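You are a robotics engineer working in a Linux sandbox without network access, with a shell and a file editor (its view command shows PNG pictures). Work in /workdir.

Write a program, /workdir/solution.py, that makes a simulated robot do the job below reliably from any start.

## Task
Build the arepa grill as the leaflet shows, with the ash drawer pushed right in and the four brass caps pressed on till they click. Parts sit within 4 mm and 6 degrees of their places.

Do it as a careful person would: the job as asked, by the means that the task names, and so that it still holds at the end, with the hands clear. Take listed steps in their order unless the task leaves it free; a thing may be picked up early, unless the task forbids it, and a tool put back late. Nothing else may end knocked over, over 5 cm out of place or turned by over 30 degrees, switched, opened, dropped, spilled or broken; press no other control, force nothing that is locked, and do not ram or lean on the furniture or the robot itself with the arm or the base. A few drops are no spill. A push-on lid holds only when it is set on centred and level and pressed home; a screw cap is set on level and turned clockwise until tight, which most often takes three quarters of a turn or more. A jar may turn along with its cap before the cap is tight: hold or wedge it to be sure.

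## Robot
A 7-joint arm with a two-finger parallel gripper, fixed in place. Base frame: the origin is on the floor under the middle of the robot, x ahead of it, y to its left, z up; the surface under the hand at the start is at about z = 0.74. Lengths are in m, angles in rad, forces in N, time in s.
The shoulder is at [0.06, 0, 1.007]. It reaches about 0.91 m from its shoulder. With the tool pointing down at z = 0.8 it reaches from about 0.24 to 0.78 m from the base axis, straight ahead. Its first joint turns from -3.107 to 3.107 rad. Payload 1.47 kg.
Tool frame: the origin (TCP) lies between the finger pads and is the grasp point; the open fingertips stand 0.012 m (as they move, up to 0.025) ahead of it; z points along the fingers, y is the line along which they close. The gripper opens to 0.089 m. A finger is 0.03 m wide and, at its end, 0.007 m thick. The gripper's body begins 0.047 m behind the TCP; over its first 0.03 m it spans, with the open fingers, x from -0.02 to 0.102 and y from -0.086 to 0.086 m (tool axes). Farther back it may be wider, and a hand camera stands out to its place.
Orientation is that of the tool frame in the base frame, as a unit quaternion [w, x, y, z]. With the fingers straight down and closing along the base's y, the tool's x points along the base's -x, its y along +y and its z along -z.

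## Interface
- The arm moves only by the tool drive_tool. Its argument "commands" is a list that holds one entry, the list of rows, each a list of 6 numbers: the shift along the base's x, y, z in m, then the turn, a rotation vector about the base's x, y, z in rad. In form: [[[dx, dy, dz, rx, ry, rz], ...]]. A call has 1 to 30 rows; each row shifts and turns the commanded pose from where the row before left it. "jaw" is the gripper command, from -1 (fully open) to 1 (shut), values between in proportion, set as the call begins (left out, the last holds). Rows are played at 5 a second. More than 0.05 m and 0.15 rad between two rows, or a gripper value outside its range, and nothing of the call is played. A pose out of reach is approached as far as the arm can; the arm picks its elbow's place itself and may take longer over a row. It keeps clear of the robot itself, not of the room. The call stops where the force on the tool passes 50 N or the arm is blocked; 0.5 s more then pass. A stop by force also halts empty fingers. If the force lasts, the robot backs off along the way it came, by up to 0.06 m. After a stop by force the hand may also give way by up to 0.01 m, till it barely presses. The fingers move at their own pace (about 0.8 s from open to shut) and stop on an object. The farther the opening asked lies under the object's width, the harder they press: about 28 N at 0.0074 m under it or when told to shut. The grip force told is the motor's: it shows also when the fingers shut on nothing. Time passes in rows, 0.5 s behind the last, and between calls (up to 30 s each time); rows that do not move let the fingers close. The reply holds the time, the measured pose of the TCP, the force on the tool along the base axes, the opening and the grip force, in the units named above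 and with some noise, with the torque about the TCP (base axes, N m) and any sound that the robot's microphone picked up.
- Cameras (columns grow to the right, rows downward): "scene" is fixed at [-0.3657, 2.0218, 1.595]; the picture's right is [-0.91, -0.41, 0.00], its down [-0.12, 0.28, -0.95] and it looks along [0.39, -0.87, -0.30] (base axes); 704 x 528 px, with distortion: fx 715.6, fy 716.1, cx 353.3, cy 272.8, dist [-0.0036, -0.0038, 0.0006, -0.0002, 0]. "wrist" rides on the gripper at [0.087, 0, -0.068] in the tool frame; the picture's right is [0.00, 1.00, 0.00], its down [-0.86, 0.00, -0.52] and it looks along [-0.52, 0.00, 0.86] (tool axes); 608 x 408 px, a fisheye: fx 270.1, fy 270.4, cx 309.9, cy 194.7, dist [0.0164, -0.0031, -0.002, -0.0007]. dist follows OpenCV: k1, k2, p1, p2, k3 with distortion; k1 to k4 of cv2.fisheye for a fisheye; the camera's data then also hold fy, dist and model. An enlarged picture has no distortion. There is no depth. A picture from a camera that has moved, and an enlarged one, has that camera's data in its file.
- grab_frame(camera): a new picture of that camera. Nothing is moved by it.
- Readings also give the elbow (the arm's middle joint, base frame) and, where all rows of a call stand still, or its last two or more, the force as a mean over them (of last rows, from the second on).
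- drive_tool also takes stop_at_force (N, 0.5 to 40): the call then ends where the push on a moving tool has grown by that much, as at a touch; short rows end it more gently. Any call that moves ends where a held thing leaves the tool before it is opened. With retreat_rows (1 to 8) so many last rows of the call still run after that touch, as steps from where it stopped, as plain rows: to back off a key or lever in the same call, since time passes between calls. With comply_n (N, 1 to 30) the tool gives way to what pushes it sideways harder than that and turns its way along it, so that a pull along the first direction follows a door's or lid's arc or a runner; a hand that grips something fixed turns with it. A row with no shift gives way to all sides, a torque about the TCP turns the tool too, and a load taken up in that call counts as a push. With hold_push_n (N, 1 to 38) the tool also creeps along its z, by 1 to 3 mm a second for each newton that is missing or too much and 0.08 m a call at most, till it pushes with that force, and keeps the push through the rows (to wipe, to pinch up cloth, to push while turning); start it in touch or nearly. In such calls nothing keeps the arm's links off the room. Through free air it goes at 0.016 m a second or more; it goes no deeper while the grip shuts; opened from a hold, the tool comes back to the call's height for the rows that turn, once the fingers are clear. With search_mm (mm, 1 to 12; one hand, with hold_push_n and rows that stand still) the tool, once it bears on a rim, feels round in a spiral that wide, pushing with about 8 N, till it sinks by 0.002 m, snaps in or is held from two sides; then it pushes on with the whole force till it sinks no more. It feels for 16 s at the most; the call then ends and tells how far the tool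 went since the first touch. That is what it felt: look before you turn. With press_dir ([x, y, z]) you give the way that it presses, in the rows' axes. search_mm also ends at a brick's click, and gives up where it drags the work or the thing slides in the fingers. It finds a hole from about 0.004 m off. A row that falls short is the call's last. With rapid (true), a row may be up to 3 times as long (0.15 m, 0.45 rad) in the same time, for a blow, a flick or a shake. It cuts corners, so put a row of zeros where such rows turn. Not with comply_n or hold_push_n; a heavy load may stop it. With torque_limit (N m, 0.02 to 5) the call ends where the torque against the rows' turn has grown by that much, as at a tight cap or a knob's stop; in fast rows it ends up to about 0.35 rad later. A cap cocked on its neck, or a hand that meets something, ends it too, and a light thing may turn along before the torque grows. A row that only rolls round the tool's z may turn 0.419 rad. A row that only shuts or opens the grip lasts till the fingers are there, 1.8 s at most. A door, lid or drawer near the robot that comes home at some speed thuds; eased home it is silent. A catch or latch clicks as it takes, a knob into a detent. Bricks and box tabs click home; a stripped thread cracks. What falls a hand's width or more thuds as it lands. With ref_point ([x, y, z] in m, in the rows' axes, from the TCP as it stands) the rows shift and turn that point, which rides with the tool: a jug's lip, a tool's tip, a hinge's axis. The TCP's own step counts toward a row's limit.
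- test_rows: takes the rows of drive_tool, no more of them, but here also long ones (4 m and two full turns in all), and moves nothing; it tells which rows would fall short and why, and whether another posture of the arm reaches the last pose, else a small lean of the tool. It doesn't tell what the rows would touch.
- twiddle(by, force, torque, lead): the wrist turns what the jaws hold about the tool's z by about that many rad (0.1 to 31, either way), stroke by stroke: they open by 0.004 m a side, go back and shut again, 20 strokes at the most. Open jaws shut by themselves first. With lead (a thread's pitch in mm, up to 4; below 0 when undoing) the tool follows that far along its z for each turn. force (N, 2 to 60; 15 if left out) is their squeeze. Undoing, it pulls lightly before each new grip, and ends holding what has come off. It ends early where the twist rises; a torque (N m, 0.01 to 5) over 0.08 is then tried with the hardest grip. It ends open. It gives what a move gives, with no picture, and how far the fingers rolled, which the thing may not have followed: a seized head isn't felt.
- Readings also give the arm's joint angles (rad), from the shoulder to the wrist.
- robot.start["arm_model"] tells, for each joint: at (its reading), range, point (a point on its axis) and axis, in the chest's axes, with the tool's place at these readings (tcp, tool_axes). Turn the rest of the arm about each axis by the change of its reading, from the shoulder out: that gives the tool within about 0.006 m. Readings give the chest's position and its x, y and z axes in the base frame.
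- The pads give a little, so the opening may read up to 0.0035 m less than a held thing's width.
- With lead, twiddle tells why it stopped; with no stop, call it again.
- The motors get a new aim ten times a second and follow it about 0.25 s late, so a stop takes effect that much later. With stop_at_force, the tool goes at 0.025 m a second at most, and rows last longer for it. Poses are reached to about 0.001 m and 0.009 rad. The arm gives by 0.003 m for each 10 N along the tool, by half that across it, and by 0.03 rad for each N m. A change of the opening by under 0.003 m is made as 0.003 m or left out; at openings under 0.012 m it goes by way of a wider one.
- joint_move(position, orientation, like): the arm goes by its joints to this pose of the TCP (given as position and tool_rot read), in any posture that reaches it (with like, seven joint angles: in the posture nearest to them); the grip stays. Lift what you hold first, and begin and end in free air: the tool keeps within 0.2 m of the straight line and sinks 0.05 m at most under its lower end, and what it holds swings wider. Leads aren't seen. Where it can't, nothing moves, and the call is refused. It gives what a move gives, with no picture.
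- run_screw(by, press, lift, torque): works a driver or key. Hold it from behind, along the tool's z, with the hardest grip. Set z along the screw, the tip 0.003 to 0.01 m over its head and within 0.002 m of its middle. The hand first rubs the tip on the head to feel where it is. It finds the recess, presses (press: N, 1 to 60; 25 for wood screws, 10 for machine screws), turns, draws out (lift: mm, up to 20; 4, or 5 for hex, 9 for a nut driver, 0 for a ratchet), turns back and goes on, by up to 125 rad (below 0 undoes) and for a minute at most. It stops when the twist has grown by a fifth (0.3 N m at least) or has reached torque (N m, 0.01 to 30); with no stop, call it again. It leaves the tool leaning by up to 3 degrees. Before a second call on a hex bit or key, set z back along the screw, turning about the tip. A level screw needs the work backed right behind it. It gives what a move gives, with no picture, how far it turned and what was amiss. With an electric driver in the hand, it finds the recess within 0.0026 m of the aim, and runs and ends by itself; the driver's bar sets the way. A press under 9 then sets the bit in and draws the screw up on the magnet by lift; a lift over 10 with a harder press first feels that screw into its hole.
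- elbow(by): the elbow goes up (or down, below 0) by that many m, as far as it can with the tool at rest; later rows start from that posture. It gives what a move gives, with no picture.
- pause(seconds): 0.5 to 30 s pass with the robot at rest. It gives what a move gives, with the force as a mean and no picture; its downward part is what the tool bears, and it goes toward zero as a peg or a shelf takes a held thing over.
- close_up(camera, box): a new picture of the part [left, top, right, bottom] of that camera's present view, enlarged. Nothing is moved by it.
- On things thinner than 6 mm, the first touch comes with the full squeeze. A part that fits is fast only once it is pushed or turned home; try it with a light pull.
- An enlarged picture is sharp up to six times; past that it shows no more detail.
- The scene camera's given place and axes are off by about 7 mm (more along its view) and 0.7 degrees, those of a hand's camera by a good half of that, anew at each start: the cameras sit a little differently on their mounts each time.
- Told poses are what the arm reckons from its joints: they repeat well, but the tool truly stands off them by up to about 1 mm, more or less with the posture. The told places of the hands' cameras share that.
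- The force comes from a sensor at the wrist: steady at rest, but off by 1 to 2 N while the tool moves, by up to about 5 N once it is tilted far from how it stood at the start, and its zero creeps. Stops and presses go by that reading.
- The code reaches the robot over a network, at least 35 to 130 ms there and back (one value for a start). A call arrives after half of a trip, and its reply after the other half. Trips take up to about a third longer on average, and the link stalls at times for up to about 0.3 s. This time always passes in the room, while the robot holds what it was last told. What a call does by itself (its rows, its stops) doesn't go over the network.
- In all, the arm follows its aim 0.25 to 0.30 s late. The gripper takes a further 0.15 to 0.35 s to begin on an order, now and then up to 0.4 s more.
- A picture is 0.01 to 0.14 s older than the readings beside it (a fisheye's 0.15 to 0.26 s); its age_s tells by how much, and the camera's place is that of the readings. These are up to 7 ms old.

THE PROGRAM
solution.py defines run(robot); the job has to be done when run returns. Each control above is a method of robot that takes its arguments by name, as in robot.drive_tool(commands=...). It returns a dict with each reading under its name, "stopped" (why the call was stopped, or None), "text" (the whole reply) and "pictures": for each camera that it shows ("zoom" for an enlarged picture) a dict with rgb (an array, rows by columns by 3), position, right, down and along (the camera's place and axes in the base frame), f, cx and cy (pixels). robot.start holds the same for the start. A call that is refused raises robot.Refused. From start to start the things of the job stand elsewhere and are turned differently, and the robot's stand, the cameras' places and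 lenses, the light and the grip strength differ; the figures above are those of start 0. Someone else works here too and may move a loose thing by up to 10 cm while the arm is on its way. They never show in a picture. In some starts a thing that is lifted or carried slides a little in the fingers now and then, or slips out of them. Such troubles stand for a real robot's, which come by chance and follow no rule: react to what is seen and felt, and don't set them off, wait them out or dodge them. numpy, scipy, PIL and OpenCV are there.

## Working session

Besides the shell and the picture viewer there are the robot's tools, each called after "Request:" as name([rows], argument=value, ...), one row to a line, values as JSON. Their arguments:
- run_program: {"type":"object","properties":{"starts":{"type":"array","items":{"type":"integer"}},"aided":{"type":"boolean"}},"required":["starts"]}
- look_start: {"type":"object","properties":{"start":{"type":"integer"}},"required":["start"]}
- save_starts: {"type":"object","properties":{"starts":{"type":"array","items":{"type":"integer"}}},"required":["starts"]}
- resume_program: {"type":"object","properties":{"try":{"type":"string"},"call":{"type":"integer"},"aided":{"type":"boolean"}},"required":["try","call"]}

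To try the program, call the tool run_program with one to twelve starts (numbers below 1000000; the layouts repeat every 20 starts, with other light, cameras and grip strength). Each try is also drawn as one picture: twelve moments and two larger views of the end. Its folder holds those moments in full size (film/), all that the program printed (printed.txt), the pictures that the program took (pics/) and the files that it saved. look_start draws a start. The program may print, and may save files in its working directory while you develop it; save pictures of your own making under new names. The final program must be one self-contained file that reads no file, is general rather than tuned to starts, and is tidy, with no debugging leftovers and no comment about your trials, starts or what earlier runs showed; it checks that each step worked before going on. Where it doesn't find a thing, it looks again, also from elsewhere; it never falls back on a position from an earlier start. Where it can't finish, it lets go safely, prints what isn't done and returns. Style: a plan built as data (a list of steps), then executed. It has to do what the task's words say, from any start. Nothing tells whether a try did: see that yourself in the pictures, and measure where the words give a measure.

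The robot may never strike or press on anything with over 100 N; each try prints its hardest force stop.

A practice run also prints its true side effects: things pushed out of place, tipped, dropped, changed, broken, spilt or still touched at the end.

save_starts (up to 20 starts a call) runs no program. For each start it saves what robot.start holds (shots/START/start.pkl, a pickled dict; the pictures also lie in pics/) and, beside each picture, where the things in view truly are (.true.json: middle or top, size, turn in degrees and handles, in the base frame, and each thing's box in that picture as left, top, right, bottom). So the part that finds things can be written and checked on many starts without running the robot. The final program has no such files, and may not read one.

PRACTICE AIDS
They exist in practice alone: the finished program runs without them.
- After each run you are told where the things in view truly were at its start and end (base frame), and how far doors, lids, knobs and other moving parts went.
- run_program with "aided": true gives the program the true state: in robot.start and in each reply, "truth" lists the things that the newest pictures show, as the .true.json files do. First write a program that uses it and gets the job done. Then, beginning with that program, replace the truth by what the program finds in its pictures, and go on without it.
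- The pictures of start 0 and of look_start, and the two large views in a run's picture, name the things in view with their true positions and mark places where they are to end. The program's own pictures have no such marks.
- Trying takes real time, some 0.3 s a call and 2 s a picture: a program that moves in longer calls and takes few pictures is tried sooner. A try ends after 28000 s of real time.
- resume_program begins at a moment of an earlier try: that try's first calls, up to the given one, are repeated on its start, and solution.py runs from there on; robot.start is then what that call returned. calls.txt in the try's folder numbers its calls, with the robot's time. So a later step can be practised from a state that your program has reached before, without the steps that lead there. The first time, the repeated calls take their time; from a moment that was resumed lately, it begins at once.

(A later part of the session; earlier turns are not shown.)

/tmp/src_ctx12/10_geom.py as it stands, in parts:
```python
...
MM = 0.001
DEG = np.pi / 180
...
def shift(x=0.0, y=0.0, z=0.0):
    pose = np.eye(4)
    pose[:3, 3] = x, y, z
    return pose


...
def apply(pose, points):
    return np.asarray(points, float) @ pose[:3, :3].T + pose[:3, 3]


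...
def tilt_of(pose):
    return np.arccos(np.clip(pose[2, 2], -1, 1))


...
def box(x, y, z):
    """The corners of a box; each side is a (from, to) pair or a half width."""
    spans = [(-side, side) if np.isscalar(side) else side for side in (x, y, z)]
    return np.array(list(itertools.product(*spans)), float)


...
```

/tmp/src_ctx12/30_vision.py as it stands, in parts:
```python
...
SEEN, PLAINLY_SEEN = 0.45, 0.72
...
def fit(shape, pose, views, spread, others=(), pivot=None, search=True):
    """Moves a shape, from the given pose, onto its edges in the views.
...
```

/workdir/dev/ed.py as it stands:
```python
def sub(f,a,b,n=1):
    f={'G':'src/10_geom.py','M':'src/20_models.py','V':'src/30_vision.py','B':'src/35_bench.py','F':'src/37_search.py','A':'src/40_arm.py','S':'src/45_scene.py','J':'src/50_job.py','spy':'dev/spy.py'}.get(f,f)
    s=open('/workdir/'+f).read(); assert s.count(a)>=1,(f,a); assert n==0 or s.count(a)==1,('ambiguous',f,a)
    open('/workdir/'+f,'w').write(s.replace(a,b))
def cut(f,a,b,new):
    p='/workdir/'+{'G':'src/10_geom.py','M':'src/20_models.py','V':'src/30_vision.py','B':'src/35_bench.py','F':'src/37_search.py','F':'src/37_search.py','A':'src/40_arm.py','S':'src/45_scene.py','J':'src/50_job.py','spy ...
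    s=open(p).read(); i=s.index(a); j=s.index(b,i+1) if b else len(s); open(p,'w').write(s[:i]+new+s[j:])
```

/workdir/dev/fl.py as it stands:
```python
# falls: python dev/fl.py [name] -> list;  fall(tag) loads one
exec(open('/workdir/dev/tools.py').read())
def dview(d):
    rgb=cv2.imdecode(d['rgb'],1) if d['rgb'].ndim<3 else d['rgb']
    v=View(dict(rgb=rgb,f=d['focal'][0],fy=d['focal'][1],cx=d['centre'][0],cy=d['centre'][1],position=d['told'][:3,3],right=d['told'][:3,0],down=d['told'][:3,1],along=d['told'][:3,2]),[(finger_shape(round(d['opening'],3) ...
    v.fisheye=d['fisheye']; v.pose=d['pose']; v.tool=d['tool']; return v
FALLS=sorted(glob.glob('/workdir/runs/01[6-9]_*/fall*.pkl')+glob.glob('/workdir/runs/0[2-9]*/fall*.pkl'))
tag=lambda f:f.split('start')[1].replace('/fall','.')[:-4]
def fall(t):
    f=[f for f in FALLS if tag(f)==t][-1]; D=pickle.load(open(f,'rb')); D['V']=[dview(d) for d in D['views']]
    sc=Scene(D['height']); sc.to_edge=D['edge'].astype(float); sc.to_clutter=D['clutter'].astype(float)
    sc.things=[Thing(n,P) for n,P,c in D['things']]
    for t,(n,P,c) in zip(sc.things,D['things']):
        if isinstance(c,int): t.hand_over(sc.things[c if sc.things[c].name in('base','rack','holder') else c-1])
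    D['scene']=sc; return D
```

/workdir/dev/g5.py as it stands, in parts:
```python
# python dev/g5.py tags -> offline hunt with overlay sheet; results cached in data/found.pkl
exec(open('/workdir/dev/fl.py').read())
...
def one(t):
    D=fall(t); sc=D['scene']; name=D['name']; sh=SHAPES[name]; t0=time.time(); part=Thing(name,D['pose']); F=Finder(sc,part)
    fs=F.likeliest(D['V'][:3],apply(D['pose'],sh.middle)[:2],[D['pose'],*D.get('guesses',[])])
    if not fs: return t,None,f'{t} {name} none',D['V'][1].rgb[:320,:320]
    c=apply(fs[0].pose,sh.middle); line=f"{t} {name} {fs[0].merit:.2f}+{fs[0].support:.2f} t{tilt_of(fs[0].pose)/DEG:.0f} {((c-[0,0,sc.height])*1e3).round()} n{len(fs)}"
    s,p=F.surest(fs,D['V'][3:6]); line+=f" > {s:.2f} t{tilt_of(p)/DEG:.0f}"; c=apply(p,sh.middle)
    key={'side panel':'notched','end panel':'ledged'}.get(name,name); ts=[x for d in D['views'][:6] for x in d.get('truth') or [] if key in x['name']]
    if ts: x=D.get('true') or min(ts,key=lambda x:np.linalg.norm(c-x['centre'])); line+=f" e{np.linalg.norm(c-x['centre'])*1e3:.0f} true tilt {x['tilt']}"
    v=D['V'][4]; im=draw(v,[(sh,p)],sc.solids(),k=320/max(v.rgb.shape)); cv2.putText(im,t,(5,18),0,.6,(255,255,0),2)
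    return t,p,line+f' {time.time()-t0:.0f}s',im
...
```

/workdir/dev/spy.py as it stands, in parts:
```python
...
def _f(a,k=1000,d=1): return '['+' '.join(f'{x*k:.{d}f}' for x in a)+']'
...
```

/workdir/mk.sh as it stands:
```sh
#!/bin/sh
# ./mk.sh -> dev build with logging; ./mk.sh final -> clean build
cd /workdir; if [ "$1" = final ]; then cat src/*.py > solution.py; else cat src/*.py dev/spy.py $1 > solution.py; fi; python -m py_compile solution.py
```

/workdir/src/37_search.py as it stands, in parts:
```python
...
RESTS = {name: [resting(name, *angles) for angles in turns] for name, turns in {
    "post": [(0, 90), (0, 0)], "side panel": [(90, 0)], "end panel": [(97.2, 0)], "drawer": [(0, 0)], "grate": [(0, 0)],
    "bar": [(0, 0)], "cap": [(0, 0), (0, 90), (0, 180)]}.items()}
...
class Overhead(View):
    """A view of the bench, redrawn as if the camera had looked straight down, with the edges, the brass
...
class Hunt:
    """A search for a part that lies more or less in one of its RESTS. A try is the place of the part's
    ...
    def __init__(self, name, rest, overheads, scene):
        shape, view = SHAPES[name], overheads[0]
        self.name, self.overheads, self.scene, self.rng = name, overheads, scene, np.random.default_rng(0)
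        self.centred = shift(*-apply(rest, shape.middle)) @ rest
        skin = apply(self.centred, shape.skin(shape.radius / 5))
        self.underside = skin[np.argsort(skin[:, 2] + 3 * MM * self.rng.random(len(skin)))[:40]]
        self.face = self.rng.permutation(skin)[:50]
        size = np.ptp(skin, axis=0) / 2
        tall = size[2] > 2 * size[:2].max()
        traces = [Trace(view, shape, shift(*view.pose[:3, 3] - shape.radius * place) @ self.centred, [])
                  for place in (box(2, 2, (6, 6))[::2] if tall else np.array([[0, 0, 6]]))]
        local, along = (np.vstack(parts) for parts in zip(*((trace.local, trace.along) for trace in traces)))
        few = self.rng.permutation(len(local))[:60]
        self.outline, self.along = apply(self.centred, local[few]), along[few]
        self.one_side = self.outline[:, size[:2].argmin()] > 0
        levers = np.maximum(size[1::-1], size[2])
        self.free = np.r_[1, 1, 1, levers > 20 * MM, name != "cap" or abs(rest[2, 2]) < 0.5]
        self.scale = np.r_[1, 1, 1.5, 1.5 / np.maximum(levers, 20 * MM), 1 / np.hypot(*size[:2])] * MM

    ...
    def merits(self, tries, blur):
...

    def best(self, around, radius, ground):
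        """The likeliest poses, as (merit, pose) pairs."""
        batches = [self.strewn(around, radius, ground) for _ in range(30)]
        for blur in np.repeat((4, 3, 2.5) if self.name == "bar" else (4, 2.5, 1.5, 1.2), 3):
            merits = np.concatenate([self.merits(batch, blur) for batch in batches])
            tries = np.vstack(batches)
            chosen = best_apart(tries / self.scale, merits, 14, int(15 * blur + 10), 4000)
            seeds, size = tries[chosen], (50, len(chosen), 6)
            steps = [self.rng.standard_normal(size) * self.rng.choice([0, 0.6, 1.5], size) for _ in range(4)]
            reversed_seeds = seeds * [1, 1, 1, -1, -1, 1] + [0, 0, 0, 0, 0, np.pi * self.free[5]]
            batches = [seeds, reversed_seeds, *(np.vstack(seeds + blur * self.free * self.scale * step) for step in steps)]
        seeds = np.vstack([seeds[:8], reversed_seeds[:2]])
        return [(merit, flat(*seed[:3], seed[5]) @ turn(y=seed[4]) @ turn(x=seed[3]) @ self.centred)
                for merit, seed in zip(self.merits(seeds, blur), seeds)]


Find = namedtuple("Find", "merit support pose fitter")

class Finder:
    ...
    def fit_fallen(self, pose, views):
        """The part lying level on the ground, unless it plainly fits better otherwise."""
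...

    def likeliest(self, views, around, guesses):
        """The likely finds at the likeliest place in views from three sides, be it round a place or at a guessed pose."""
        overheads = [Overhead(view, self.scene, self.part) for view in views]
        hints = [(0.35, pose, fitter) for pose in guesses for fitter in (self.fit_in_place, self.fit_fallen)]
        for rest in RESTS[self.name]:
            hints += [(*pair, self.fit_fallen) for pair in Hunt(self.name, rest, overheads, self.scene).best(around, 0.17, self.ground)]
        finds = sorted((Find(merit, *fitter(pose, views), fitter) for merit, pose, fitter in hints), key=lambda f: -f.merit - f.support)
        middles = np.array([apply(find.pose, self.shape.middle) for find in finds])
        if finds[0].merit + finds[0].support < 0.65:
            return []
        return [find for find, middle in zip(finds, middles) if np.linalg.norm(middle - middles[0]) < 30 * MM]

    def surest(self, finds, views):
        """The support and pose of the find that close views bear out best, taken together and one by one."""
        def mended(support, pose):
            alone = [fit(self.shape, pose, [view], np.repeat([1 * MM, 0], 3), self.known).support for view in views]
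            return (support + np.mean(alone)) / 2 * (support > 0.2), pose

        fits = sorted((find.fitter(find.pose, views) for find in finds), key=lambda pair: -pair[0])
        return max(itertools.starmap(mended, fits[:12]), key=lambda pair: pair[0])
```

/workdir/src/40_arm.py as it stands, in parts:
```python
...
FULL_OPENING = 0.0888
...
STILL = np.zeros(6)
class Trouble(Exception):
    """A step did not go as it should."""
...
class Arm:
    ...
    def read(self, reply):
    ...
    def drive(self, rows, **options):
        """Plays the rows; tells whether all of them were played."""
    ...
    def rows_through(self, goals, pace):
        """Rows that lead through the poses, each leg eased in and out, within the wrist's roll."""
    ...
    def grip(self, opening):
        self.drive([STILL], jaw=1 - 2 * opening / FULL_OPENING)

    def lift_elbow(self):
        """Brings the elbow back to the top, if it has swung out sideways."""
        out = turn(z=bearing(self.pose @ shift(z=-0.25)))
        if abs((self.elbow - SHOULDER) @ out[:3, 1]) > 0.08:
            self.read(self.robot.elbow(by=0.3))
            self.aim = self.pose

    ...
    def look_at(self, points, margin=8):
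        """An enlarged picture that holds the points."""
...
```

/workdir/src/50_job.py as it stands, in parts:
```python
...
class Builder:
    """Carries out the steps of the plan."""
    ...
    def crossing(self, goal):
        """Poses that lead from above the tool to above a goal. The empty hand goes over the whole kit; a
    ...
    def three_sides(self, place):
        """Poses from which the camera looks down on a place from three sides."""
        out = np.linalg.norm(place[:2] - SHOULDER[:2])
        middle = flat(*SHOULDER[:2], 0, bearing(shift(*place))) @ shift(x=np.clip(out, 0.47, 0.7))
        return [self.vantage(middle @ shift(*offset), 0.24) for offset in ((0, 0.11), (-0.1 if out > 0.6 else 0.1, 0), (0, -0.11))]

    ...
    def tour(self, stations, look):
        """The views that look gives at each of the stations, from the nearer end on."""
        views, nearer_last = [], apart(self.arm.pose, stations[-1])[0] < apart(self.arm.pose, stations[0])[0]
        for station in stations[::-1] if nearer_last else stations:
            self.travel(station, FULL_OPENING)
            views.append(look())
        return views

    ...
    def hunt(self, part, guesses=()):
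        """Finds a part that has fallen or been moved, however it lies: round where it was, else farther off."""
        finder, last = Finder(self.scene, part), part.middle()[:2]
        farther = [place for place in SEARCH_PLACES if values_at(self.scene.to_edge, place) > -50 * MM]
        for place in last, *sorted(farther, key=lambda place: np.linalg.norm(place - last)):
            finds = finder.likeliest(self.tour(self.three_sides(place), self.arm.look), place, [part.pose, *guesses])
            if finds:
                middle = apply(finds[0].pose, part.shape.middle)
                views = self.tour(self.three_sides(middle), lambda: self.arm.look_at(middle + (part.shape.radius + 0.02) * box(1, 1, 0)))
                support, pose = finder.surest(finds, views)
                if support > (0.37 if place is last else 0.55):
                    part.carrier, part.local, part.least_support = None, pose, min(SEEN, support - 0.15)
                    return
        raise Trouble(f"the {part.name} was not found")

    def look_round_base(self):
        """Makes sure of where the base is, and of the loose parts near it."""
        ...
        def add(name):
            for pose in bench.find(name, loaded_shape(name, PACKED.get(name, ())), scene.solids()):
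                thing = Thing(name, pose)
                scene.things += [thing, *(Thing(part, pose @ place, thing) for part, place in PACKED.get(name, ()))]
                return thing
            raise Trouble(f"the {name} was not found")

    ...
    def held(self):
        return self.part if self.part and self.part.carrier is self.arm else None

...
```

```bash
cd /workdir && cp -r src /tmp/src_ctx13 && python - <<'E'
exec(open('/workdir/dev/ed.py').read())
sub('F','''        for blur in np.repeat((4, 3, 2.5) if self.name == "bar" else (4, 2.5, 1.5, 1.2), 3):''','''        for blur in np.repeat(self.blurs, 3):''')
sub('F','''        self.centred = shift(*-apply(rest, shape.middle)) @ rest
''','''        self.blurs = (4, 3, 2.5) if name == "bar" else (4, 2.5, 1.5, 1.2)
        self.middle = apply(rest, shape.middle)
        self.centred = shift(*-self.middle) @ rest
''')
sub('F','''    def best(self, around, radius, ground):''','''    def own_merit(self):
        """The merit of the very pose that was given as the rest."""
        return self.merits(np.r_[self.middle, 0, 0, 0][None], self.blurs[-1])[0]

    def best(self, around, radius, ground):''')
sub('F','''Find = namedtuple("Find", "merit support pose fitter")''','''# merit: how much of what is new in the views it accounts for. hint: the pose from which it was fitted.
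Find = namedtuple("Find", "merit support pose hint fitter")''')
cut('F','    def likeliest(',None,'''    def likeliest(self, views, around, guesses):
        """The likely finds in views from three sides, be they round a place or at guessed poses: a list
        of them for each of the likeliest places."""
        overheads, finds, places = [Overhead(view, self.scene, self.part) for view in views], [], []
        for rest in RESTS[self.name]:
            for merit, hint in Hunt(self.name, rest, overheads, self.scene).best(around, 0.17, self.ground):
                finds.append(Find(merit, *self.fit_fallen(hint, views), hint, self.fit_fallen))
        for hint, fitter in itertools.product(guesses, (self.fit_in_place, self.fit_fallen)):
            support, pose = fitter(hint, views)
            finds.append(Find(Hunt(self.name, pose, overheads, self.scene).own_merit(), support, pose, hint, fitter))
        for find in sorted(finds, key=lambda find: -find.merit - find.support):
            near = [place for place in places if np.linalg.norm(apply(find.pose - place[0].pose, self.shape.middle)) < 30 * MM]
            if near:
                near[0].append(find)
            elif find.merit + find.support > 0.5:
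                places.append([find])
        return places[:3]

    def surest(self, finds, views):
        """The find, among those at one place, that close views bear out best, taken together and one by one."""
        def mended(support, pose):
            alone = [fit(self.shape, pose, [view], np.repeat([1 * MM, 0], 3), self.known).support for view in views]
            return finds[0]._replace(support=(support + np.mean(alone)) / 2 * (support > 0.2), pose=pose)

        fits = [find.fitter(find.pose, views) for find in finds] + [find.fitter(find.hint, views) for find in finds[:3]]
        fits = sorted(fits, key=lambda pair: -pair[0])[:12]
        return max(itertools.starmap(mended, fits), key=lambda find: find.support)
''')
cut('J','''            finds = finder.likeliest(''','''        raise Trouble(f"the {part.name} was not found")

    def look_round_base''','''            best, least = None, 0.52 if place is last else 0.8
            for finds in finder.likeliest(self.tour(self.three_sides(place), self.arm.look), place, [part.pose, *guesses]):
                middle = apply(finds[0].pose, part.shape.middle)
                around = middle + (part.shape.radius + 20 * MM) * box(1, 1, 0)
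                find = finder.surest(finds, self.tour(self.three_sides(middle), lambda: self.arm.look_at(around)))
                if find.support > 0.35 and find.support + find.merit > least:
                    best, least = find, find.support + find.merit
                if best and least > 0.8:
                    break
            if best:
                part.carrier, part.local, part.least_support = None, best.pose, min(SEEN, best.support - 0.15)
                return
''')
sub('dev/g5.py','''    if not fs: return''','''    n=len(fs); more=' '.join(f'{p[0].merit:.2f}+{p[0].support:.2f}' for p in fs[1:]); fs=fs and fs[0]
    if not fs: return''')
sub('dev/g5.py','''    s,p=F.surest(fs,D['V'][3:6]); line+=f" > {s:.2f} t{tilt_of(p)/DEG:.0f}"; c=apply(p,sh.middle)''','''    if len(D['V'])<6: return t,None,line,D['V'][1].rgb[:320,:320]
    _,s,p,*_=F.surest(fs,D['V'][3:6]); line+=f" > {s:.2f} t{tilt_of(p)/DEG:.0f} ({more})"; c=apply(p,sh.middle)
    if D.get('found') is not None: line+=f" old{np.linalg.norm(c-apply(D['found'],sh.middle))*1e3:.0f}"''')
E
grep -n "^def apply" -A6 src/10_geom.py; cat dev/tools.py | head -12
```

```text
50:def apply(pose, points):
51-    return np.asarray(points, float) @ pose[:3, :3].T + pose[:3, 3]
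52-
53-
54-def wrap(angle, period=2 * np.pi):
55-    return (angle + period / 2) % period - period / 2
56-
import glob,json,pickle,sys
from PIL import Image
for _f in sorted(glob.glob('/workdir/src/*.py')): exec(open(_f).read())
np.set_printoptions(precision=4,suppress=True,linewidth=160)
NOM=shift(0.0868,0,-0.0671); NOM[:3,:3]=np.array([[0,1,0],[-.8561,0,-.5169],[-.5169,0,.8561]]).T
def load(png,opening=0.0888,err=np.eye(4)):
    p=json.load(open(png[:-4]+'.json')); p['rgb']=np.array(Image.open(png).convert('RGB'))
    v=View(p,[],err); v.tool=v.told@inv(NOM); v.hand=[(finger_shape(round(opening,3)),v.tool)]; return v
def V(p,T,o,err=np.eye(4)):
    v=View(p,[(finger_shape(round(o,3)),T)],err); v.tool=T; return v
def draw(view,things,others=(),k=1.5,crop=None):
    im=(255*(view.rgb/255.)**0.7).astype(np.uint8); im=cv2.resize(im,None,fx=k,fy=k,interpolation=cv2.INTER_CUBIC)
```

```bash
cd /workdir && cat > dev/h7.py <<'E'

# ---- harness: lets go of panels on the way (real recovery follows); misplaces others to try square_up
_H={'done':set(),'rng':None,'err':0}
_travel0=Builder.travel
def _travel(b,goal,opening=None):
    part=b.held; arm=b.arm
    if _H['rng'] is None: _H['rng']=np.random.default_rng(int(arm.robot.start['pictures']['wrist']['rgb'].astype(np.int64).sum()))
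    rng=_H['rng']
    if part and 'panel' in part.name and id(part) not in _H['done']:
        _H['done'].add(id(part))
        if rng.random()<.5:
            arm.lift_elbow(); rows=arm.rows_through([*b.crossing(goal),goal],.9); k=int(rng.uniform(0,1)*min(len(rows),22))
            if k>2: arm.drive(rows[:k-2])
            arm.drive(rows[max(k-2,0):k+1]+[STILL]*3,jaw=1-2*(b.held_by.width+.005)/FULL_OPENING); arm.aim=arm.pose
            print(f"  HARNESS drop {part.name} row {k}/{len(rows)} at {_f(part.middle()-[0,0,b.scene.height],d=0)}")
            arm.grip(0); raise Trouble('harness drop')
        elif rng.random()<.4: _H['err']=rng.choice([-1,1])*.008; print('  HARNESS error',_H['err'])
    return _travel0(b,goal,opening)
Builder.travel=_travel
_line0=Builder.line_up
def _line(b,seat,out,height):
    _line0(b,seat,out,height)
    if _H['err']: b.held.local=b.held.local@shift(x=_H['err']); _H['err']=0
Builder.line_up=_line
PLAN=PLAN[:11]
E
./mk.sh dev/h7.py
T=$(ls runs/01[789]*/fall*.pkl runs/020*/fall*.pkl | sed 's/.*_start//; s/\/fall/./; s/.pkl//' | grep -v '^106.0[3-6]' | tr '\n' ' '); (OMP_NUM_THREADS=1 python dev/g5.py $T > /tmp/g5.txt 2>&1 &) ; sleep 45; cat /tmp/g5.txt
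```

```text
60.0185 post 0.42+0.76 t90 [487. 216.  21.] n10 > 0.69 t90 () old0 e2 true tilt 90 17s
60.0436 bar 0.38+0.52 t0 [ 614. -193.    8.] n10 > 0.59 t0 () old0 e4 true tilt 103 8s
60.0489 cap 0.79+0.84 t0 [720. -18.   9.] n24 > 0.74 t0 () old3 19s
60.0557 cap 0.58+0.76 t0 [458. 107.   9.] n22 > 0.75 t0 () old0 19s
61.0072 grate 0.32+0.60 t0 [ 690. -305.   21.] n12 > 0.80 t0 () old0 e2 true tilt 0 13s
```

Request:
run_program(starts=[140,141,142,143,145,146,147,149,150,153,155,158], aided=true)

```text
start 140: the program ran to its end; ended at 1521 s after 646 calls; force stops 0; side effects: none; picture: runs/023_start140/film.png
truly, at the start (base frame, m): grill base middle [0.522, 0.043, 0.757], turned -161.0 degrees; grooved corner post middle [0.435, 0.39, 0.813], turned -90.0 degrees; grooved corner post middle [0.435, 0.336, 0.813], turned -90.0 degrees; grooved corner post middle [0.435, 0.282, 0.813], turned -90.0 degrees; grooved corner post middle [0.435, 0.228, 0.813], turned -90.0 degrees; notched side panel middle [0.689, 0.315, 0.797], turned -90.0 degrees; ledged end panel middle [0.584, 0.315, 0.797], turned -90.0 degrees; notched side panel middle [0.639, 0.315, 0.797], turned -90.0 degrees; ledged end panel middle [0.531, 0.315, 0.797], turned -90.0 degrees; ash drawer middle [0.724, -0.5, 0.749], turned 17.0 degrees; charcoal grate middle [0.643, -0.213, 0.762], turned 1.0 degrees; grill bar middle [0.399, -0.368, 0.765], turned 0.0 degrees; grill bar middle [0.427, -0.368, 0.765], turned 0.0 degrees; grill bar middle [0.453, -0.368, 0.765], turned 0.0 degrees; grill bar middle [0.481, -0.368, 0.765], turned 0.0 degrees; grill bar middle [0.509, -0.368, 0.765], turned 0.0 degrees
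truly, at the end (base frame, m): grill base middle [0.553, 0.017, 0.757], turned -115.0 degrees; grooved corner post middle [0.446, -0.05, 0.815], turned 155.0 degrees; grooved corner post middle [0.533, 0.142, 0.815], turned -114.0 degrees; grooved corner post middle [0.573, -0.108, 0.815], turned -115.0 degrees; grooved corner post middle [0.661, 0.083, 0.815], turned -115.0 degrees; notched side panel middle [0.636, 0.277, 0.773], turned -92.0 degrees; ledged end panel middle [0.586, 0.315, 0.797], turned -90.0 degrees; notched side panel middle [0.617, -0.012, 0.821], turned -114.0 degrees; ledged end panel middle [0.531, 0.315, 0.797], turned -90.0 degrees; ash drawer middle [0.724, -0.5, 0.749], turned 17.0 degrees; charcoal grate middle [0.643, -0.213, 0.762], turned 1.0 degrees; grill bar middle [0.399, -0.368, 0.765], turned 0.0 degrees; grill bar middle [0.427, -0.368, 0.765], turned 0.0 degrees; grill bar middle [0.453, -0.368, 0.765], turned 0.0 degrees; grill bar middle [0.481, -0.368, 0.765], turned 0.0 degrees; grill bar middle [0.509, -0.368, 0.765], turned 0.0 degrees
                                                                                                                                                                                                                                                                                                                                                                                                                                                                                                                                                                                                                                                                                                                                                                                                                                                                                                                                                                                                                                                                                                                                                                                                                                                                                                                                                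                                                                                                                                                                                                                                                                                                                                                                                                                                                                                                                                                                                                                                                                                                                                                                                                                                                                                                                                                                                                                                                                                                                                                                                                              END c646 t1521 cpu425 real2419 rss456

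start 141: the program ran to its end; ended at 1077 s after 440 calls; force stops 0; side effects: none; picture: runs/023_start141/film.png
truly, at the start (base frame, m): grill base middle [0.617, -0.081, 0.757], turned 103.0 degrees; grooved corner post middle [0.485, 0.29, 0.813], turned -90.0 degrees; grooved corner post middle [0.485, 0.236, 0.813], turned -90.0 degrees; grooved corner post middle [0.485, 0.182, 0.813], turned -90.0 degrees; grooved corner post middle [0.485, 0.128, 0.813], turned -90.0 degrees; notched side panel middle [0.739, 0.215, 0.797], turned -90.0 degrees; ledged end panel middle [0.634, 0.215, 0.797], turned -90.0 degrees; notched side panel middle [0.689, 0.215, 0.797], turned -90.0 degrees; ledged end panel middle [0.581, 0.215, 0.797], turned -90.0 degrees; ash drawer middle [0.747, -0.527, 0.749], turned 50.0 degrees; charcoal grate middle [0.691, -0.304, 0.762], turned 0.0 degrees; grill bar middle [0.449, -0.468, 0.765], turned 0.0 degrees; grill bar middle [0.477, -0.468, 0.765], turned 0.0 degrees; grill bar middle [0.503, -0.468, 0.765], turned 0.0 degrees; grill bar middle [0.531, -0.468, 0.765], turned 0.0 degrees; grill bar middle [0.559, -0.468, 0.765], turned 0.0 degrees
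truly, at the end (base frame, m): grill base middle [0.567, -0.067, 0.757], turned -75.0 degrees; grooved corner post middle [0.526, -0.186, 0.815], turned -75.0 degrees; grooved corner post middle [0.473, 0.017, 0.815], turned -75.0 degrees; grooved corner post middle [0.662, -0.15, 0.815], turned -75.0 degrees; notched side panel middle [0.774, 0.168, 0.759], turned -78.0 degrees; ledged end panel middle [0.633, 0.214, 0.797], turned -90.0 degrees; notched side panel middle [0.669, 0.183, 0.792], turned -113.0 degrees; ledged end panel middle [0.581, 0.215, 0.797], turned -90.0 degrees; ash drawer middle [0.747, -0.527, 0.749], turned 50.0 degrees; charcoal grate middle [0.691, -0.304, 0.762], turned 0.0 degrees; grill bar middle [0.449, -0.468, 0.765], turned 0.0 degrees; grill bar middle [0.477, -0.468, 0.765], turned 0.0 degrees; grill bar middle [0.503, -0.468, 0.765], turned 0.0 degrees; grill bar middle [0.531, -0.468, 0.765], turned 0.0 degrees; grill bar middle [0.559, -0.468, 0.765], turned 0.0 degrees; grill bar middle [0.587, -0.468, 0.765], turned 0.0 degrees
                                                                                                                                                                                                                                                                                                                                                                                                                                                                                                                                                                                                                                                                                                                                                                                                                                                                                                                                                                                                                                                                                                                                                                                                                                                                                                                                                             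                                                                                                                                                                                                                                                                                                                                                                                                                                                                                                                                                                                                                                                                                                                                                                                                                                                                                                                                                                                                                                                                                                                                                                                                 END c440 t1077 cpu339 real1800 rss457

start 142: the program ran to its end; ended at 1904 s after 780 calls; force stops 0; side effects: none; picture: runs/023_start142/film.png
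truly, at the start (base frame, m): grill base middle [0.606, -0.088, 0.757], turned 91.0 degrees; grooved corner post middle [0.385, 0.29, 0.813], turned -90.0 degrees; grooved corner post middle [0.385, 0.236, 0.813], turned -90.0 degrees; grooved corner post middle [0.385, 0.182, 0.813], turned -90.0 degrees; grooved corner post middle [0.385, 0.128, 0.813], turned -90.0 degrees; notched side panel middle [0.639, 0.215, 0.797], turned -90.0 degrees; ledged end panel middle [0.534, 0.215, 0.797], turned -90.0 degrees; notched side panel middle [0.589, 0.215, 0.797], turned -90.0 degrees; ledged end panel middle [0.481, 0.215, 0.797], turned -90.0 degrees; ash drawer middle [0.67, -0.539, 0.749], turned -152.0 degrees; charcoal grate middle [0.584, -0.309, 0.762], turned 1.0 degrees; grill bar middle [0.349, -0.468, 0.765], turned 0.0 degrees; grill bar middle [0.377, -0.468, 0.765], turned 0.0 degrees; grill bar middle [0.403, -0.468, 0.765], turned 0.0 degrees; grill bar middle [0.431, -0.468, 0.765], turned 0.0 degrees; grill bar middle [0.459, -0.468, 0.765], turned 0.0 degrees
truly, at the end (base frame, m): grill base middle [0.573, -0.08, 0.757], turned -74.0 degrees; grooved corner post middle [0.533, -0.2, 0.815], turned -74.0 degrees; grooved corner post middle [0.477, 0.002, 0.815], turned -74.0 degrees; grooved corner post middle [0.668, -0.162, 0.815], turned -74.0 degrees; grooved corner post middle [0.612, 0.04, 0.815], turned -74.0 degrees; notched side panel middle [0.364, -0.166, 0.751], turned 100.0 degrees; ledged end panel middle [0.371, -0.07, 0.754], turned -76.0 degrees; notched side panel middle [0.641, -0.062, 0.821], turned 106.0 degrees; ledged end panel middle [0.544, 0.021, 0.821], turned -164.0 degrees; ash drawer middle [0.67, -0.539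, 0.749], turned -152.0 degrees; charcoal grate middle [0.584, -0.309, 0.762], turned 1.0 degrees; grill bar middle [0.349, -0.468, 0.765], turned 0.0 degrees; grill bar middle [0.377, -0.468, 0.765], turned 0.0 degrees; grill bar middle [0.403, -0.468, 0.765], turned 0.0 degrees; grill bar middle [0.431, -0.468, 0.765], turned 0.0 degrees; grill bar middle [0.459, -0.468, 0.765], turned 0.0 degrees
                                                                                                                                                                                                                                                                                                                                                                                                                                                                                                                                                                                                                                                                                                                                                                                                                                                                                                                                                                                                                                                                                                                                                                                                                                                                                                                                                                                                                                                                                                                                                                                                                                                                                                                                                                                                                                                                                                                                                                                                                                                                             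                                                                                                                                                                                                                                                                                                                                                                                                                                                                                 END c780 t1904 cpu566 real3118 rss455

start 143: the program ran to its end; ended at 2069 s after 803 calls; force stops 0; side effects: none; picture: runs/023_start143/film.png
truly, at the start (base frame, m): grill base middle [0.566, -0.021, 0.757], turned -153.0 degrees; grooved corner post middle [0.435, 0.34, 0.813], turned -90.0 degrees; grooved corner post middle [0.435, 0.286, 0.813], turned -90.0 degrees; grooved corner post middle [0.435, 0.232, 0.813], turned -90.0 degrees; grooved corner post middle [0.435, 0.178, 0.813], turned -90.0 degrees; notched side panel middle [0.689, 0.265, 0.797], turned -90.0 degrees; ledged end panel middle [0.584, 0.265, 0.797], turned -90.0 degrees; notched side panel middle [0.639, 0.265, 0.797], turned -90.0 degrees; ledged end panel middle [0.531, 0.265, 0.797], turned -90.0 degrees; ash drawer middle [0.804, -0.43, 0.749], turned -100.0 degrees; charcoal grate middle [0.637, -0.248, 0.762], turned -8.0 degrees; grill bar middle [0.399, -0.418, 0.765], turned 0.0 degrees; grill bar middle [0.427, -0.418, 0.765], turned 0.0 degrees; grill bar middle [0.453, -0.418, 0.765], turned 0.0 degrees; grill bar middle [0.481, -0.418, 0.765], turned 0.0 degrees; grill bar middle [0.509, -0.418, 0.765], turned 0.0 degrees
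truly, at the end (base frame, m): grill base middle [0.55, -0.029, 0.757], turned -68.0 degrees; grooved corner post middle [0.522, -0.153, 0.816], turned -68.0 degrees; grooved corner post middle [0.445, 0.043, 0.816], turned -68.0 degrees; grooved corner post middle [0.654, -0.101, 0.815], turned -68.0 degrees; grooved corner post middle [0.576, 0.095, 0.816], turned -69.0 degrees; notched side panel middle [0.615, -0.004, 0.821], turned 112.0 degrees; ledged end panel middle [0.536, 0.0, 0.789], turned -38.0 degrees; notched side panel middle [0.483, -0.056, 0.821], turned -68.0 degrees; ledged end panel middle [0.511, 0.07, 0.821], turned 22.0 degrees; ash drawer middle [0.804, -0.43, 0.749], turned -100.0 degrees; charcoal grate middle [0.67, -0.252, 0.762], turned 22.0 degrees; grill bar middle [0.399, -0.418, 0.765], turned 0.0 degrees; grill bar middle [0.427, -0.418, 0.765], turned 0.0 degrees; grill bar middle [0.453, -0.418, 0.765], turned 0.0 degrees; grill bar middle [0.481, -0.418, 0.765], turned 0.0 degrees; grill bar middle [0.509, -0.418, 0.765], turned 0.0 degrees
                                                                                                                                                                                                                                                                                                                                                                                                                                                                                                                                                                                                                                                                                                                                                                                                                                                                                                                                                                                                                                                                                                                                                                                                                                                                                                                                                    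                                                                                                                                                                                                                                                                                                                                                                                                                                                                                                                                                                                                                                                                                                                                                                                                                                                                                                                                                                                                                                                                                                                                                                                                          END c803 t2069 cpu574 real3154 rss459

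start 145: the program ran to its end; ended at 569 s after 294 calls; force stops 0; side effects: none; picture: runs/023_start145/film.png
truly, at the start (base frame, m): grill base middle [0.517, -0.074, 0.757], turned 179.0 degrees; grooved corner post middle [0.385, 0.29, 0.813], turned -90.0 degrees; grooved corner post middle [0.385, 0.236, 0.813], turned -90.0 degrees; grooved corner post middle [0.385, 0.182, 0.813], turned -90.0 degrees; grooved corner post middle [0.385, 0.128, 0.813], turned -90.0 degrees; notched side panel middle [0.639, 0.215, 0.797], turned -90.0 degrees; ledged end panel middle [0.534, 0.215, 0.797], turned -90.0 degrees; notched side panel middle [0.589, 0.215, 0.797], turned -90.0 degrees; ledged end panel middle [0.481, 0.215, 0.797], turned -90.0 degrees; ash drawer middle [0.745, -0.493, 0.749], turned 128.0 degrees; charcoal grate middle [0.59, -0.277, 0.762], turned -18.0 degrees; grill bar middle [0.349, -0.468, 0.765], turned 0.0 degrees; grill bar middle [0.377, -0.468, 0.765], turned 0.0 degrees; grill bar middle [0.403, -0.468, 0.765], turned 0.0 degrees; grill bar middle [0.431, -0.468, 0.765], turned 0.0 degrees; grill bar middle [0.459, -0.468, 0.765], turned 0.0 degrees
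truly, at the end (base frame, m): grill base middle [0.561, -0.076, 0.757], turned -75.0 degrees; grooved corner post middle [0.52, -0.195, 0.815], turned -75.0 degrees; grooved corner post middle [0.466, 0.008, 0.815], turned -75.0 degrees; grooved corner post middle [0.655, -0.159, 0.815], turned -75.0 degrees; grooved corner post middle [0.601, 0.044, 0.815], turned -75.0 degrees; notched side panel middle [0.493, -0.093, 0.821], turned 105.0 degrees; ledged end panel middle [0.588, -0.178, 0.821], turned -165.0 degrees; notched side panel middle [0.628, -0.057, 0.821], turned 105.0 degrees; ledged end panel middle [0.534, 0.026, 0.821], turned -165.0 degrees; ash drawer middle [0.745, -0.493, 0.749], turned 128.0 degrees; charcoal grate middle [0.549, -0.331, 0.762], turned -18.0 degrees; grill bar middle [0.349, -0.468, 0.765], turned 0.0 degrees; grill bar middle [0.377, -0.468, 0.765], turned 0.0 degrees; grill bar middle [0.403, -0.468, 0.765], turned 0.0 degrees; grill bar middle [0.431, -0.468, 0.765], turned 0.0 degrees; grill bar middle [0.459, -0.468, 0.765], turned 0.0 degrees
                                                                                                                                                                                                                                                                                                                                                                                                                                                                                                                                                                                                                                                                                                                                                                                                                                                                                                                                                                                                                                                                                                                                                                                                                                                                                                                                           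                                                                                                                                                                                                                                                                                                                                                                                                                                                                                                                                                                                                                                                                                                                                                                                                                                                                                                                                                                                                                                                                                                                                                                                                                      END c294 t569 cpu35 real933 rss299

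start 146: the program ran to its end; ended at 2086 s after 900 calls; force stops 0; side effects: none; picture: runs/023_start146/film.png
truly, at the start (base frame, m): grill base middle [0.387, 0.029, 0.757], turned -88.0 degrees; grooved corner post middle [0.385, 0.39, 0.813], turned -90.0 degrees; grooved corner post middle [0.385, 0.336, 0.813], turned -90.0 degrees; grooved corner post middle [0.385, 0.282, 0.813], turned -90.0 degrees; grooved corner post middle [0.385, 0.228, 0.813], turned -90.0 degrees; notched side panel middle [0.639, 0.315, 0.797], turned -90.0 degrees; ledged end panel middle [0.534, 0.315, 0.797], turned -90.0 degrees; notched side panel middle [0.589, 0.315, 0.797], turned -90.0 degrees; ledged end panel middle [0.481, 0.315, 0.797], turned -90.0 degrees; ash drawer middle [0.633, -0.408, 0.749], turned -5.0 degrees; charcoal grate middle [0.623, -0.084, 0.762], turned -84.0 degrees; grill bar middle [0.349, -0.368, 0.765], turned 0.0 degrees; grill bar middle [0.377, -0.368, 0.765], turned 0.0 degrees; grill bar middle [0.403, -0.368, 0.765], turned 0.0 degrees; grill bar middle [0.431, -0.368, 0.765], turned 0.0 degrees; grill bar middle [0.459, -0.368, 0.765], turned 0.0 degrees
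truly, at the end (base frame, m): grill base middle [0.443, 0.014, 0.757], turned -51.0 degrees; grooved corner post middle [0.455, -0.112, 0.815], turned 130.0 degrees; grooved corner post middle [0.323, 0.051, 0.815], turned -141.0 degrees; grooved corner post middle [0.564, -0.024, 0.815], turned -51.0 degrees; grooved corner post middle [0.432, 0.139, 0.815], turned -51.0 degrees; notched side panel middle [0.498, 0.057, 0.821], turned 129.0 degrees; ledged end panel middle [0.51, -0.068, 0.821], turned 39.0 degrees; notched side panel middle [0.389, -0.03, 0.821], turned -51.0 degrees; ledged end panel middle [0.377, 0.095, 0.821], turned 39.0 degrees; ash drawer middle [0.633, -0.408, 0.749], turned -5.0 degrees; charcoal grate middle [0.668, -0.16, 0.762], turned -84.0 degrees; grill bar middle [0.349, -0.368, 0.765], turned 0.0 degrees; grill bar middle [0.377, -0.368, 0.765], turned 0.0 degrees; grill bar middle [0.403, -0.368, 0.765], turned 0.0 degrees; grill bar middle [0.431, -0.368, 0.765], turned 0.0 degrees; grill bar middle [0.459, -0.368, 0.765], turned 0.0 degrees
                                                                                                                                                                                                                                                                                                                                                                                                                                                                                                                                                                                                                                                                                                                                                                                                                                                                                                                                                                                                                                                                                                                                                                                                                                                                                                                                                   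                                                                                                                                                                                                                                                                                                                                                                                                                                                                                                                                                                                                                                                                                                                                                                                                                                                                                                                                                                                                                                                                                                                                                                                                           END c900 t2086 cpu571 real3272 rss470

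start 147: the program ran to its end; ended at 656 s after 332 calls; force stops 0; side effects: none; picture: runs/023_start147/film.png
truly, at the start (base frame, m): grill base middle [0.612, -0.113, 0.757], turned -137.0 degrees; grooved corner post middle [0.435, 0.24, 0.813], turned -90.0 degrees; grooved corner post middle [0.435, 0.186, 0.813], turned -90.0 degrees; grooved corner post middle [0.435, 0.132, 0.813], turned -90.0 degrees; grooved corner post middle [0.435, 0.078, 0.813], turned -90.0 degrees; notched side panel middle [0.689, 0.165, 0.797], turned -90.0 degrees; ledged end panel middle [0.584, 0.165, 0.797], turned -90.0 degrees; notched side panel middle [0.639, 0.165, 0.797], turned -90.0 degrees; ledged end panel middle [0.531, 0.165, 0.797], turned -90.0 degrees; ash drawer middle [0.68, -0.571, 0.749], turned -91.0 degrees; charcoal grate middle [0.599, -0.343, 0.762], turned 1.0 degrees; grill bar middle [0.399, -0.518, 0.765], turned 0.0 degrees; grill bar middle [0.427, -0.518, 0.765], turned 0.0 degrees; grill bar middle [0.453, -0.518, 0.765], turned 0.0 degrees; grill bar middle [0.481, -0.518, 0.765], turned 0.0 degrees; grill bar middle [0.509, -0.518, 0.765], turned 0.0 degrees
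truly, at the end (base frame, m): grill base middle [0.572, -0.115, 0.757], turned -85.0 degrees; grooved corner post middle [0.512, -0.226, 0.815], turned -84.0 degrees; grooved corner post middle [0.492, -0.017, 0.815], turned -84.0 degrees; grooved corner post middle [0.652, -0.213, 0.815], turned -85.0 degrees; grooved corner post middle [0.632, -0.004, 0.815], turned -84.0 degrees; notched side panel middle [0.502, -0.122, 0.821], turned -84.0 degrees; ledged end panel middle [0.582, -0.22, 0.821], turned -175.0 degrees; notched side panel middle [0.642, -0.108, 0.821], turned 95.0 degrees; ledged end panel middle [0.561, -0.01, 0.821], turned -175.0 degrees; ash drawer middle [0.68, -0.571, 0.749], turned -91.0 degrees; charcoal grate middle [0.67, -0.37, 0.762], turned 31.0 degrees; grill bar middle [0.399, -0.518, 0.765], turned 0.0 degrees; grill bar middle [0.427, -0.518, 0.765], turned 0.0 degrees; grill bar middle [0.453, -0.518, 0.765], turned 0.0 degrees; grill bar middle [0.481, -0.518, 0.765], turned 0.0 degrees; grill bar middle [0.509, -0.518, 0.765], turned 0.0 degrees
                                                                                                                                                                                                                                                                                                                                                                                                                                                                                                                                                                                                                                                                                                                                                                                                                                                                                                                                                                                                                                                                                                                                                                                                                                                                                                                                              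                                                                                                                                                                                                                                                                                                                                                                                                                                                                                                                                                                                                                                                                                                                                                                                                                                                                                                                                                                                                                                                                                                                                                                                                                  END c332 t656 cpu75 real1100 rss457

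start 149: the program ran to its end; ended at 559 s after 285 calls; force stops 0; side effects: none; picture: runs/023_start149/film.png
truly, at the start (base frame, m): grill base middle [0.641, 0.012, 0.757], turned 14.0 degrees; grooved corner post middle [0.485, 0.39, 0.813], turned -90.0 degrees; grooved corner post middle [0.485, 0.336, 0.813], turned -90.0 degrees; grooved corner post middle [0.485, 0.282, 0.813], turned -90.0 degrees; grooved corner post middle [0.485, 0.228, 0.813], turned -90.0 degrees; notched side panel middle [0.739, 0.315, 0.797], turned -90.0 degrees; ledged end panel middle [0.634, 0.315, 0.797], turned -90.0 degrees; notched side panel middle [0.689, 0.315, 0.797], turned -90.0 degrees; ledged end panel middle [0.581, 0.315, 0.797], turned -90.0 degrees; ash drawer middle [0.803, -0.429, 0.749], turned 119.0 degrees; charcoal grate middle [0.672, -0.207, 0.762], turned 1.0 degrees; grill bar middle [0.449, -0.368, 0.765], turned 0.0 degrees; grill bar middle [0.477, -0.368, 0.765], turned 0.0 degrees; grill bar middle [0.503, -0.368, 0.765], turned 0.0 degrees; grill bar middle [0.531, -0.368, 0.765], turned 0.0 degrees; grill bar middle [0.559, -0.368, 0.765], turned 0.0 degrees
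truly, at the end (base frame, m): grill base middle [0.585, 0.016, 0.757], turned -110.0 degrees; grooved corner post middle [0.484, -0.059, 0.815], turned -110.0 degrees; grooved corner post middle [0.555, 0.138, 0.815], turned -110.0 degrees; grooved corner post middle [0.616, -0.107, 0.815], turned -110.0 degrees; grooved corner post middle [0.687, 0.091, 0.815], turned -110.0 degrees; notched side panel middle [0.519, 0.04, 0.821], turned -110.0 degrees; ledged end panel middle [0.55, -0.083, 0.821], turned 160.0 degrees; notched side panel middle [0.652, -0.007, 0.821], turned -110.0 degrees; ledged end panel middle [0.621, 0.115, 0.821], turned 160.0 degrees; ash drawer middle [0.803, -0.429, 0.749], turned 119.0 degrees; charcoal grate middle [0.672, -0.207, 0.762], turned 1.0 degrees; grill bar middle [0.449, -0.368, 0.765], turned 0.0 degrees; grill bar middle [0.477, -0.368, 0.765], turned 0.0 degrees; grill bar middle [0.503, -0.368, 0.765], turned 0.0 degrees; grill bar middle [0.531, -0.368, 0.765], turned 0.0 degrees; grill bar middle [0.559, -0.368, 0.765], turned 0.0 degrees
                                                                                                                                                                                                                                                                                                                                                                                                                                                                                                                                                                                                                                                                                                                                                                                                                                                                                                                                                                                                                                                                                                                                                                                                                                                                                                                                           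                                                                                                                                                                                                                                                                                                                                                                                                                                                                                                                                                                                                                                                                                                                                                                                                                                                                                                                                                                                                                                                                                                                                                                                                                      END c285 t558 cpu54 real964 rss454

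start 150: the program ran to its end; ended at 2038 s after 739 calls; force stops 0; side effects: none; picture: runs/023_start150/film.png
truly, at the start (base frame, m): grill base middle [0.552, 0.105, 0.757], turned -24.0 degrees; grooved corner post middle [0.435, 0.44, 0.813], turned -90.0 degrees; grooved corner post middle [0.435, 0.386, 0.813], turned -90.0 degrees; grooved corner post middle [0.435, 0.332, 0.813], turned -90.0 degrees; grooved corner post middle [0.435, 0.278, 0.813], turned -90.0 degrees; notched side panel middle [0.689, 0.365, 0.797], turned -90.0 degrees; ledged end panel middle [0.584, 0.365, 0.797], turned -90.0 degrees; notched side panel middle [0.639, 0.365, 0.797], turned -90.0 degrees; ledged end panel middle [0.531, 0.365, 0.797], turned -90.0 degrees; ash drawer middle [0.677, -0.339, 0.749], turned 106.0 degrees; charcoal grate middle [0.649, -0.138, 0.762], turned -18.0 degrees; grill bar middle [0.399, -0.318, 0.765], turned 0.0 degrees; grill bar middle [0.427, -0.318, 0.765], turned 0.0 degrees; grill bar middle [0.453, -0.318, 0.765], turned 0.0 degrees; grill bar middle [0.481, -0.318, 0.765], turned 0.0 degrees; grill bar middle [0.509, -0.318, 0.765], turned 0.0 degrees
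truly, at the end (base frame, m): grill base middle [0.58, 0.083, 0.757], turned -99.0 degrees; grooved corner post middle [0.494, -0.009, 0.815], turned 171.0 degrees; grooved corner post middle [0.528, 0.198, 0.815], turned 169.0 degrees; grooved corner post middle [0.632, -0.032, 0.815], turned -99.0 degrees; grooved corner post middle [0.666, 0.176, 0.815], turned -99.0 degrees; notched side panel middle [0.563, -0.519, 0.741], turned 169.0 degrees; ledged end panel middle [0.583, 0.365, 0.797], turned -90.0 degrees; notched side panel middle [0.649, 0.073, 0.821], turned -99.0 degrees; ledged end panel middle [0.531, 0.365, 0.797], turned -90.0 degrees; ash drawer middle [0.677, -0.339, 0.749], turned 106.0 degrees; charcoal grate middle [0.67, -0.17, 0.762], turned -168.0 degrees; grill bar middle [0.399, -0.318, 0.765], turned 0.0 degrees; grill bar middle [0.427, -0.318, 0.765], turned 0.0 degrees; grill bar middle [0.453, -0.318, 0.765], turned 0.0 degrees; grill bar middle [0.481, -0.318, 0.765], turned 0.0 degrees; grill bar middle [0.509, -0.318, 0.765], turned 0.0 degrees
                                                                                                                                                                                                                                                                                                                                                                                                                                                                                                                                                                                                                                                                                                                                                                                                                                                                                                                                                                                                                                                                                                                                                                                                                                                                                                                                                 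                                                                                                                                                                                                                                                                                                                                                                                                                                                                                                                                                                                                                                                                                                                                                                                                                                                                                                                                                                                                                                                                                                                                                                                                             END c739 t2038 cpu987 real3565 rss455

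start 153: the program ran to its end; ended at 916 s after 446 calls; force stops 0; side effects: none; picture: runs/023_start153/film.png
truly, at the start (base frame, m): grill base middle [0.66, -0.035, 0.757], turned 167.0 degrees; grooved corner post middle [0.535, 0.34, 0.813], turned -90.0 degrees; grooved corner post middle [0.535, 0.286, 0.813], turned -90.0 degrees; grooved corner post middle [0.535, 0.232, 0.813], turned -90.0 degrees; grooved corner post middle [0.535, 0.178, 0.813], turned -90.0 degrees; notched side panel middle [0.789, 0.265, 0.797], turned -90.0 degrees; ledged end panel middle [0.684, 0.265, 0.797], turned -90.0 degrees; notched side panel middle [0.739, 0.265, 0.797], turned -90.0 degrees; ledged end panel middle [0.631, 0.265, 0.797], turned -90.0 degrees; ash drawer middle [0.777, -0.49, 0.749], turned 123.0 degrees; charcoal grate middle [0.727, -0.242, 0.762], turned -1.0 degrees; grill bar middle [0.499, -0.418, 0.765], turned 0.0 degrees; grill bar middle [0.527, -0.418, 0.765], turned 0.0 degrees; grill bar middle [0.553, -0.418, 0.765], turned 0.0 degrees; grill bar middle [0.581, -0.418, 0.765], turned 0.0 degrees; grill bar middle [0.609, -0.418, 0.765], turned 0.0 degrees
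truly, at the end (base frame, m): grill base middle [0.591, -0.033, 0.757], turned -72.0 degrees; grooved corner post middle [0.557, -0.155, 0.815], turned -72.0 degrees; grooved corner post middle [0.491, 0.044, 0.815], turned -71.0 degrees; grooved corner post middle [0.691, -0.111, 0.815], turned -73.0 degrees; grooved corner post middle [0.624, 0.089, 0.815], turned -72.0 degrees; notched side panel middle [0.524, -0.055, 0.821], turned 108.0 degrees; ledged end panel middle [0.624, -0.132, 0.821], turned -161.0 degrees; notched side panel middle [0.658, -0.012, 0.821], turned 108.0 degrees; ledged end panel middle [0.558, 0.067, 0.821], turned -161.0 degrees; ash drawer middle [0.777, -0.49, 0.749], turned 123.0 degrees; charcoal grate middle [0.73, -0.271, 0.762], turned -1.0 degrees; grill bar middle [0.499, -0.418, 0.765], turned 0.0 degrees; grill bar middle [0.527, -0.418, 0.765], turned 0.0 degrees; grill bar middle [0.553, -0.418, 0.765], turned 0.0 degrees; grill bar middle [0.581, -0.418, 0.765], turned 0.0 degrees; grill bar middle [0.609, -0.418, 0.765], turned 0.0 degrees
                                                                                                                                                                                                                                                                                                                                                                                                                                                                                                                                                                                                                                                                                                                                                                                                                                                                                                                                                                                                                                                                                                                                                                                                                                                                                                                                             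                                                                                                                                                                                                                                                                                                                                                                                                                                                                                                                                                                                                                                                                                                                                                                                                                                                                                                                                                                                                                                                                                                                                                                                                                  END c446 t915 cpu145 real1588 rss459

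start 155: the program ran to its end; ended at 2203 s after 969 calls; force stops 0; side effects: none; picture: runs/023_start155/film.png
truly, at the start (base frame, m): grill base middle [0.688, 0.083, 0.757], turned -167.0 degrees; grooved corner post middle [0.535, 0.44, 0.813], turned -90.0 degrees; grooved corner post middle [0.535, 0.386, 0.813], turned -90.0 degrees; grooved corner post middle [0.535, 0.332, 0.813], turned -90.0 degrees; grooved corner post middle [0.535, 0.278, 0.813], turned -90.0 degrees; notched side panel middle [0.789, 0.365, 0.797], turned -90.0 degrees; ledged end panel middle [0.684, 0.365, 0.797], turned -90.0 degrees; notched side panel middle [0.739, 0.365, 0.797], turned -90.0 degrees; ledged end panel middle [0.631, 0.365, 0.797], turned -90.0 degrees; ash drawer middle [0.808, -0.439, 0.749], turned 167.0 degrees; charcoal grate middle [0.735, -0.137, 0.762], turned 14.0 degrees; grill bar middle [0.499, -0.318, 0.765], turned 0.0 degrees; grill bar middle [0.527, -0.318, 0.765], turned 0.0 degrees; grill bar middle [0.553, -0.318, 0.765], turned 0.0 degrees; grill bar middle [0.581, -0.318, 0.765], turned 0.0 degrees; grill bar middle [0.609, -0.318, 0.765], turned 0.0 degrees
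truly, at the end (base frame, m): grill base middle [0.589, 0.068, 0.757], turned -105.0 degrees; grooved corner post middle [0.495, -0.016, 0.815], turned -105.0 degrees; grooved corner post middle [0.549, 0.188, 0.815], turned -105.0 degrees; grooved corner post middle [0.63, -0.051, 0.815], turned -105.0 degrees; grooved corner post middle [0.684, 0.151, 0.815], turned -105.0 degrees; notched side panel middle [0.522, 0.087, 0.821], turned -105.0 degrees; ledged end panel middle [0.684, 0.365, 0.797], turned -90.0 degrees; notched side panel middle [0.657, 0.05, 0.821], turned -105.0 degrees; ledged end panel middle [0.79, 0.049, 0.748], turned 71.0 degrees; ash drawer middle [0.808, -0.439, 0.749], turned 167.0 degrees; charcoal grate middle [0.735, -0.137, 0.762], turned 14.0 degrees; grill bar middle [0.499, -0.318, 0.765], turned 0.0 degrees; grill bar middle [0.527, -0.318, 0.765], turned 0.0 degrees; grill bar middle [0.553, -0.318, 0.765], turned 0.0 degrees; grill bar middle [0.581, -0.318, 0.765], turned 0.0 degrees; grill bar middle [0.609, -0.318, 0.765], turned 0.0 degrees
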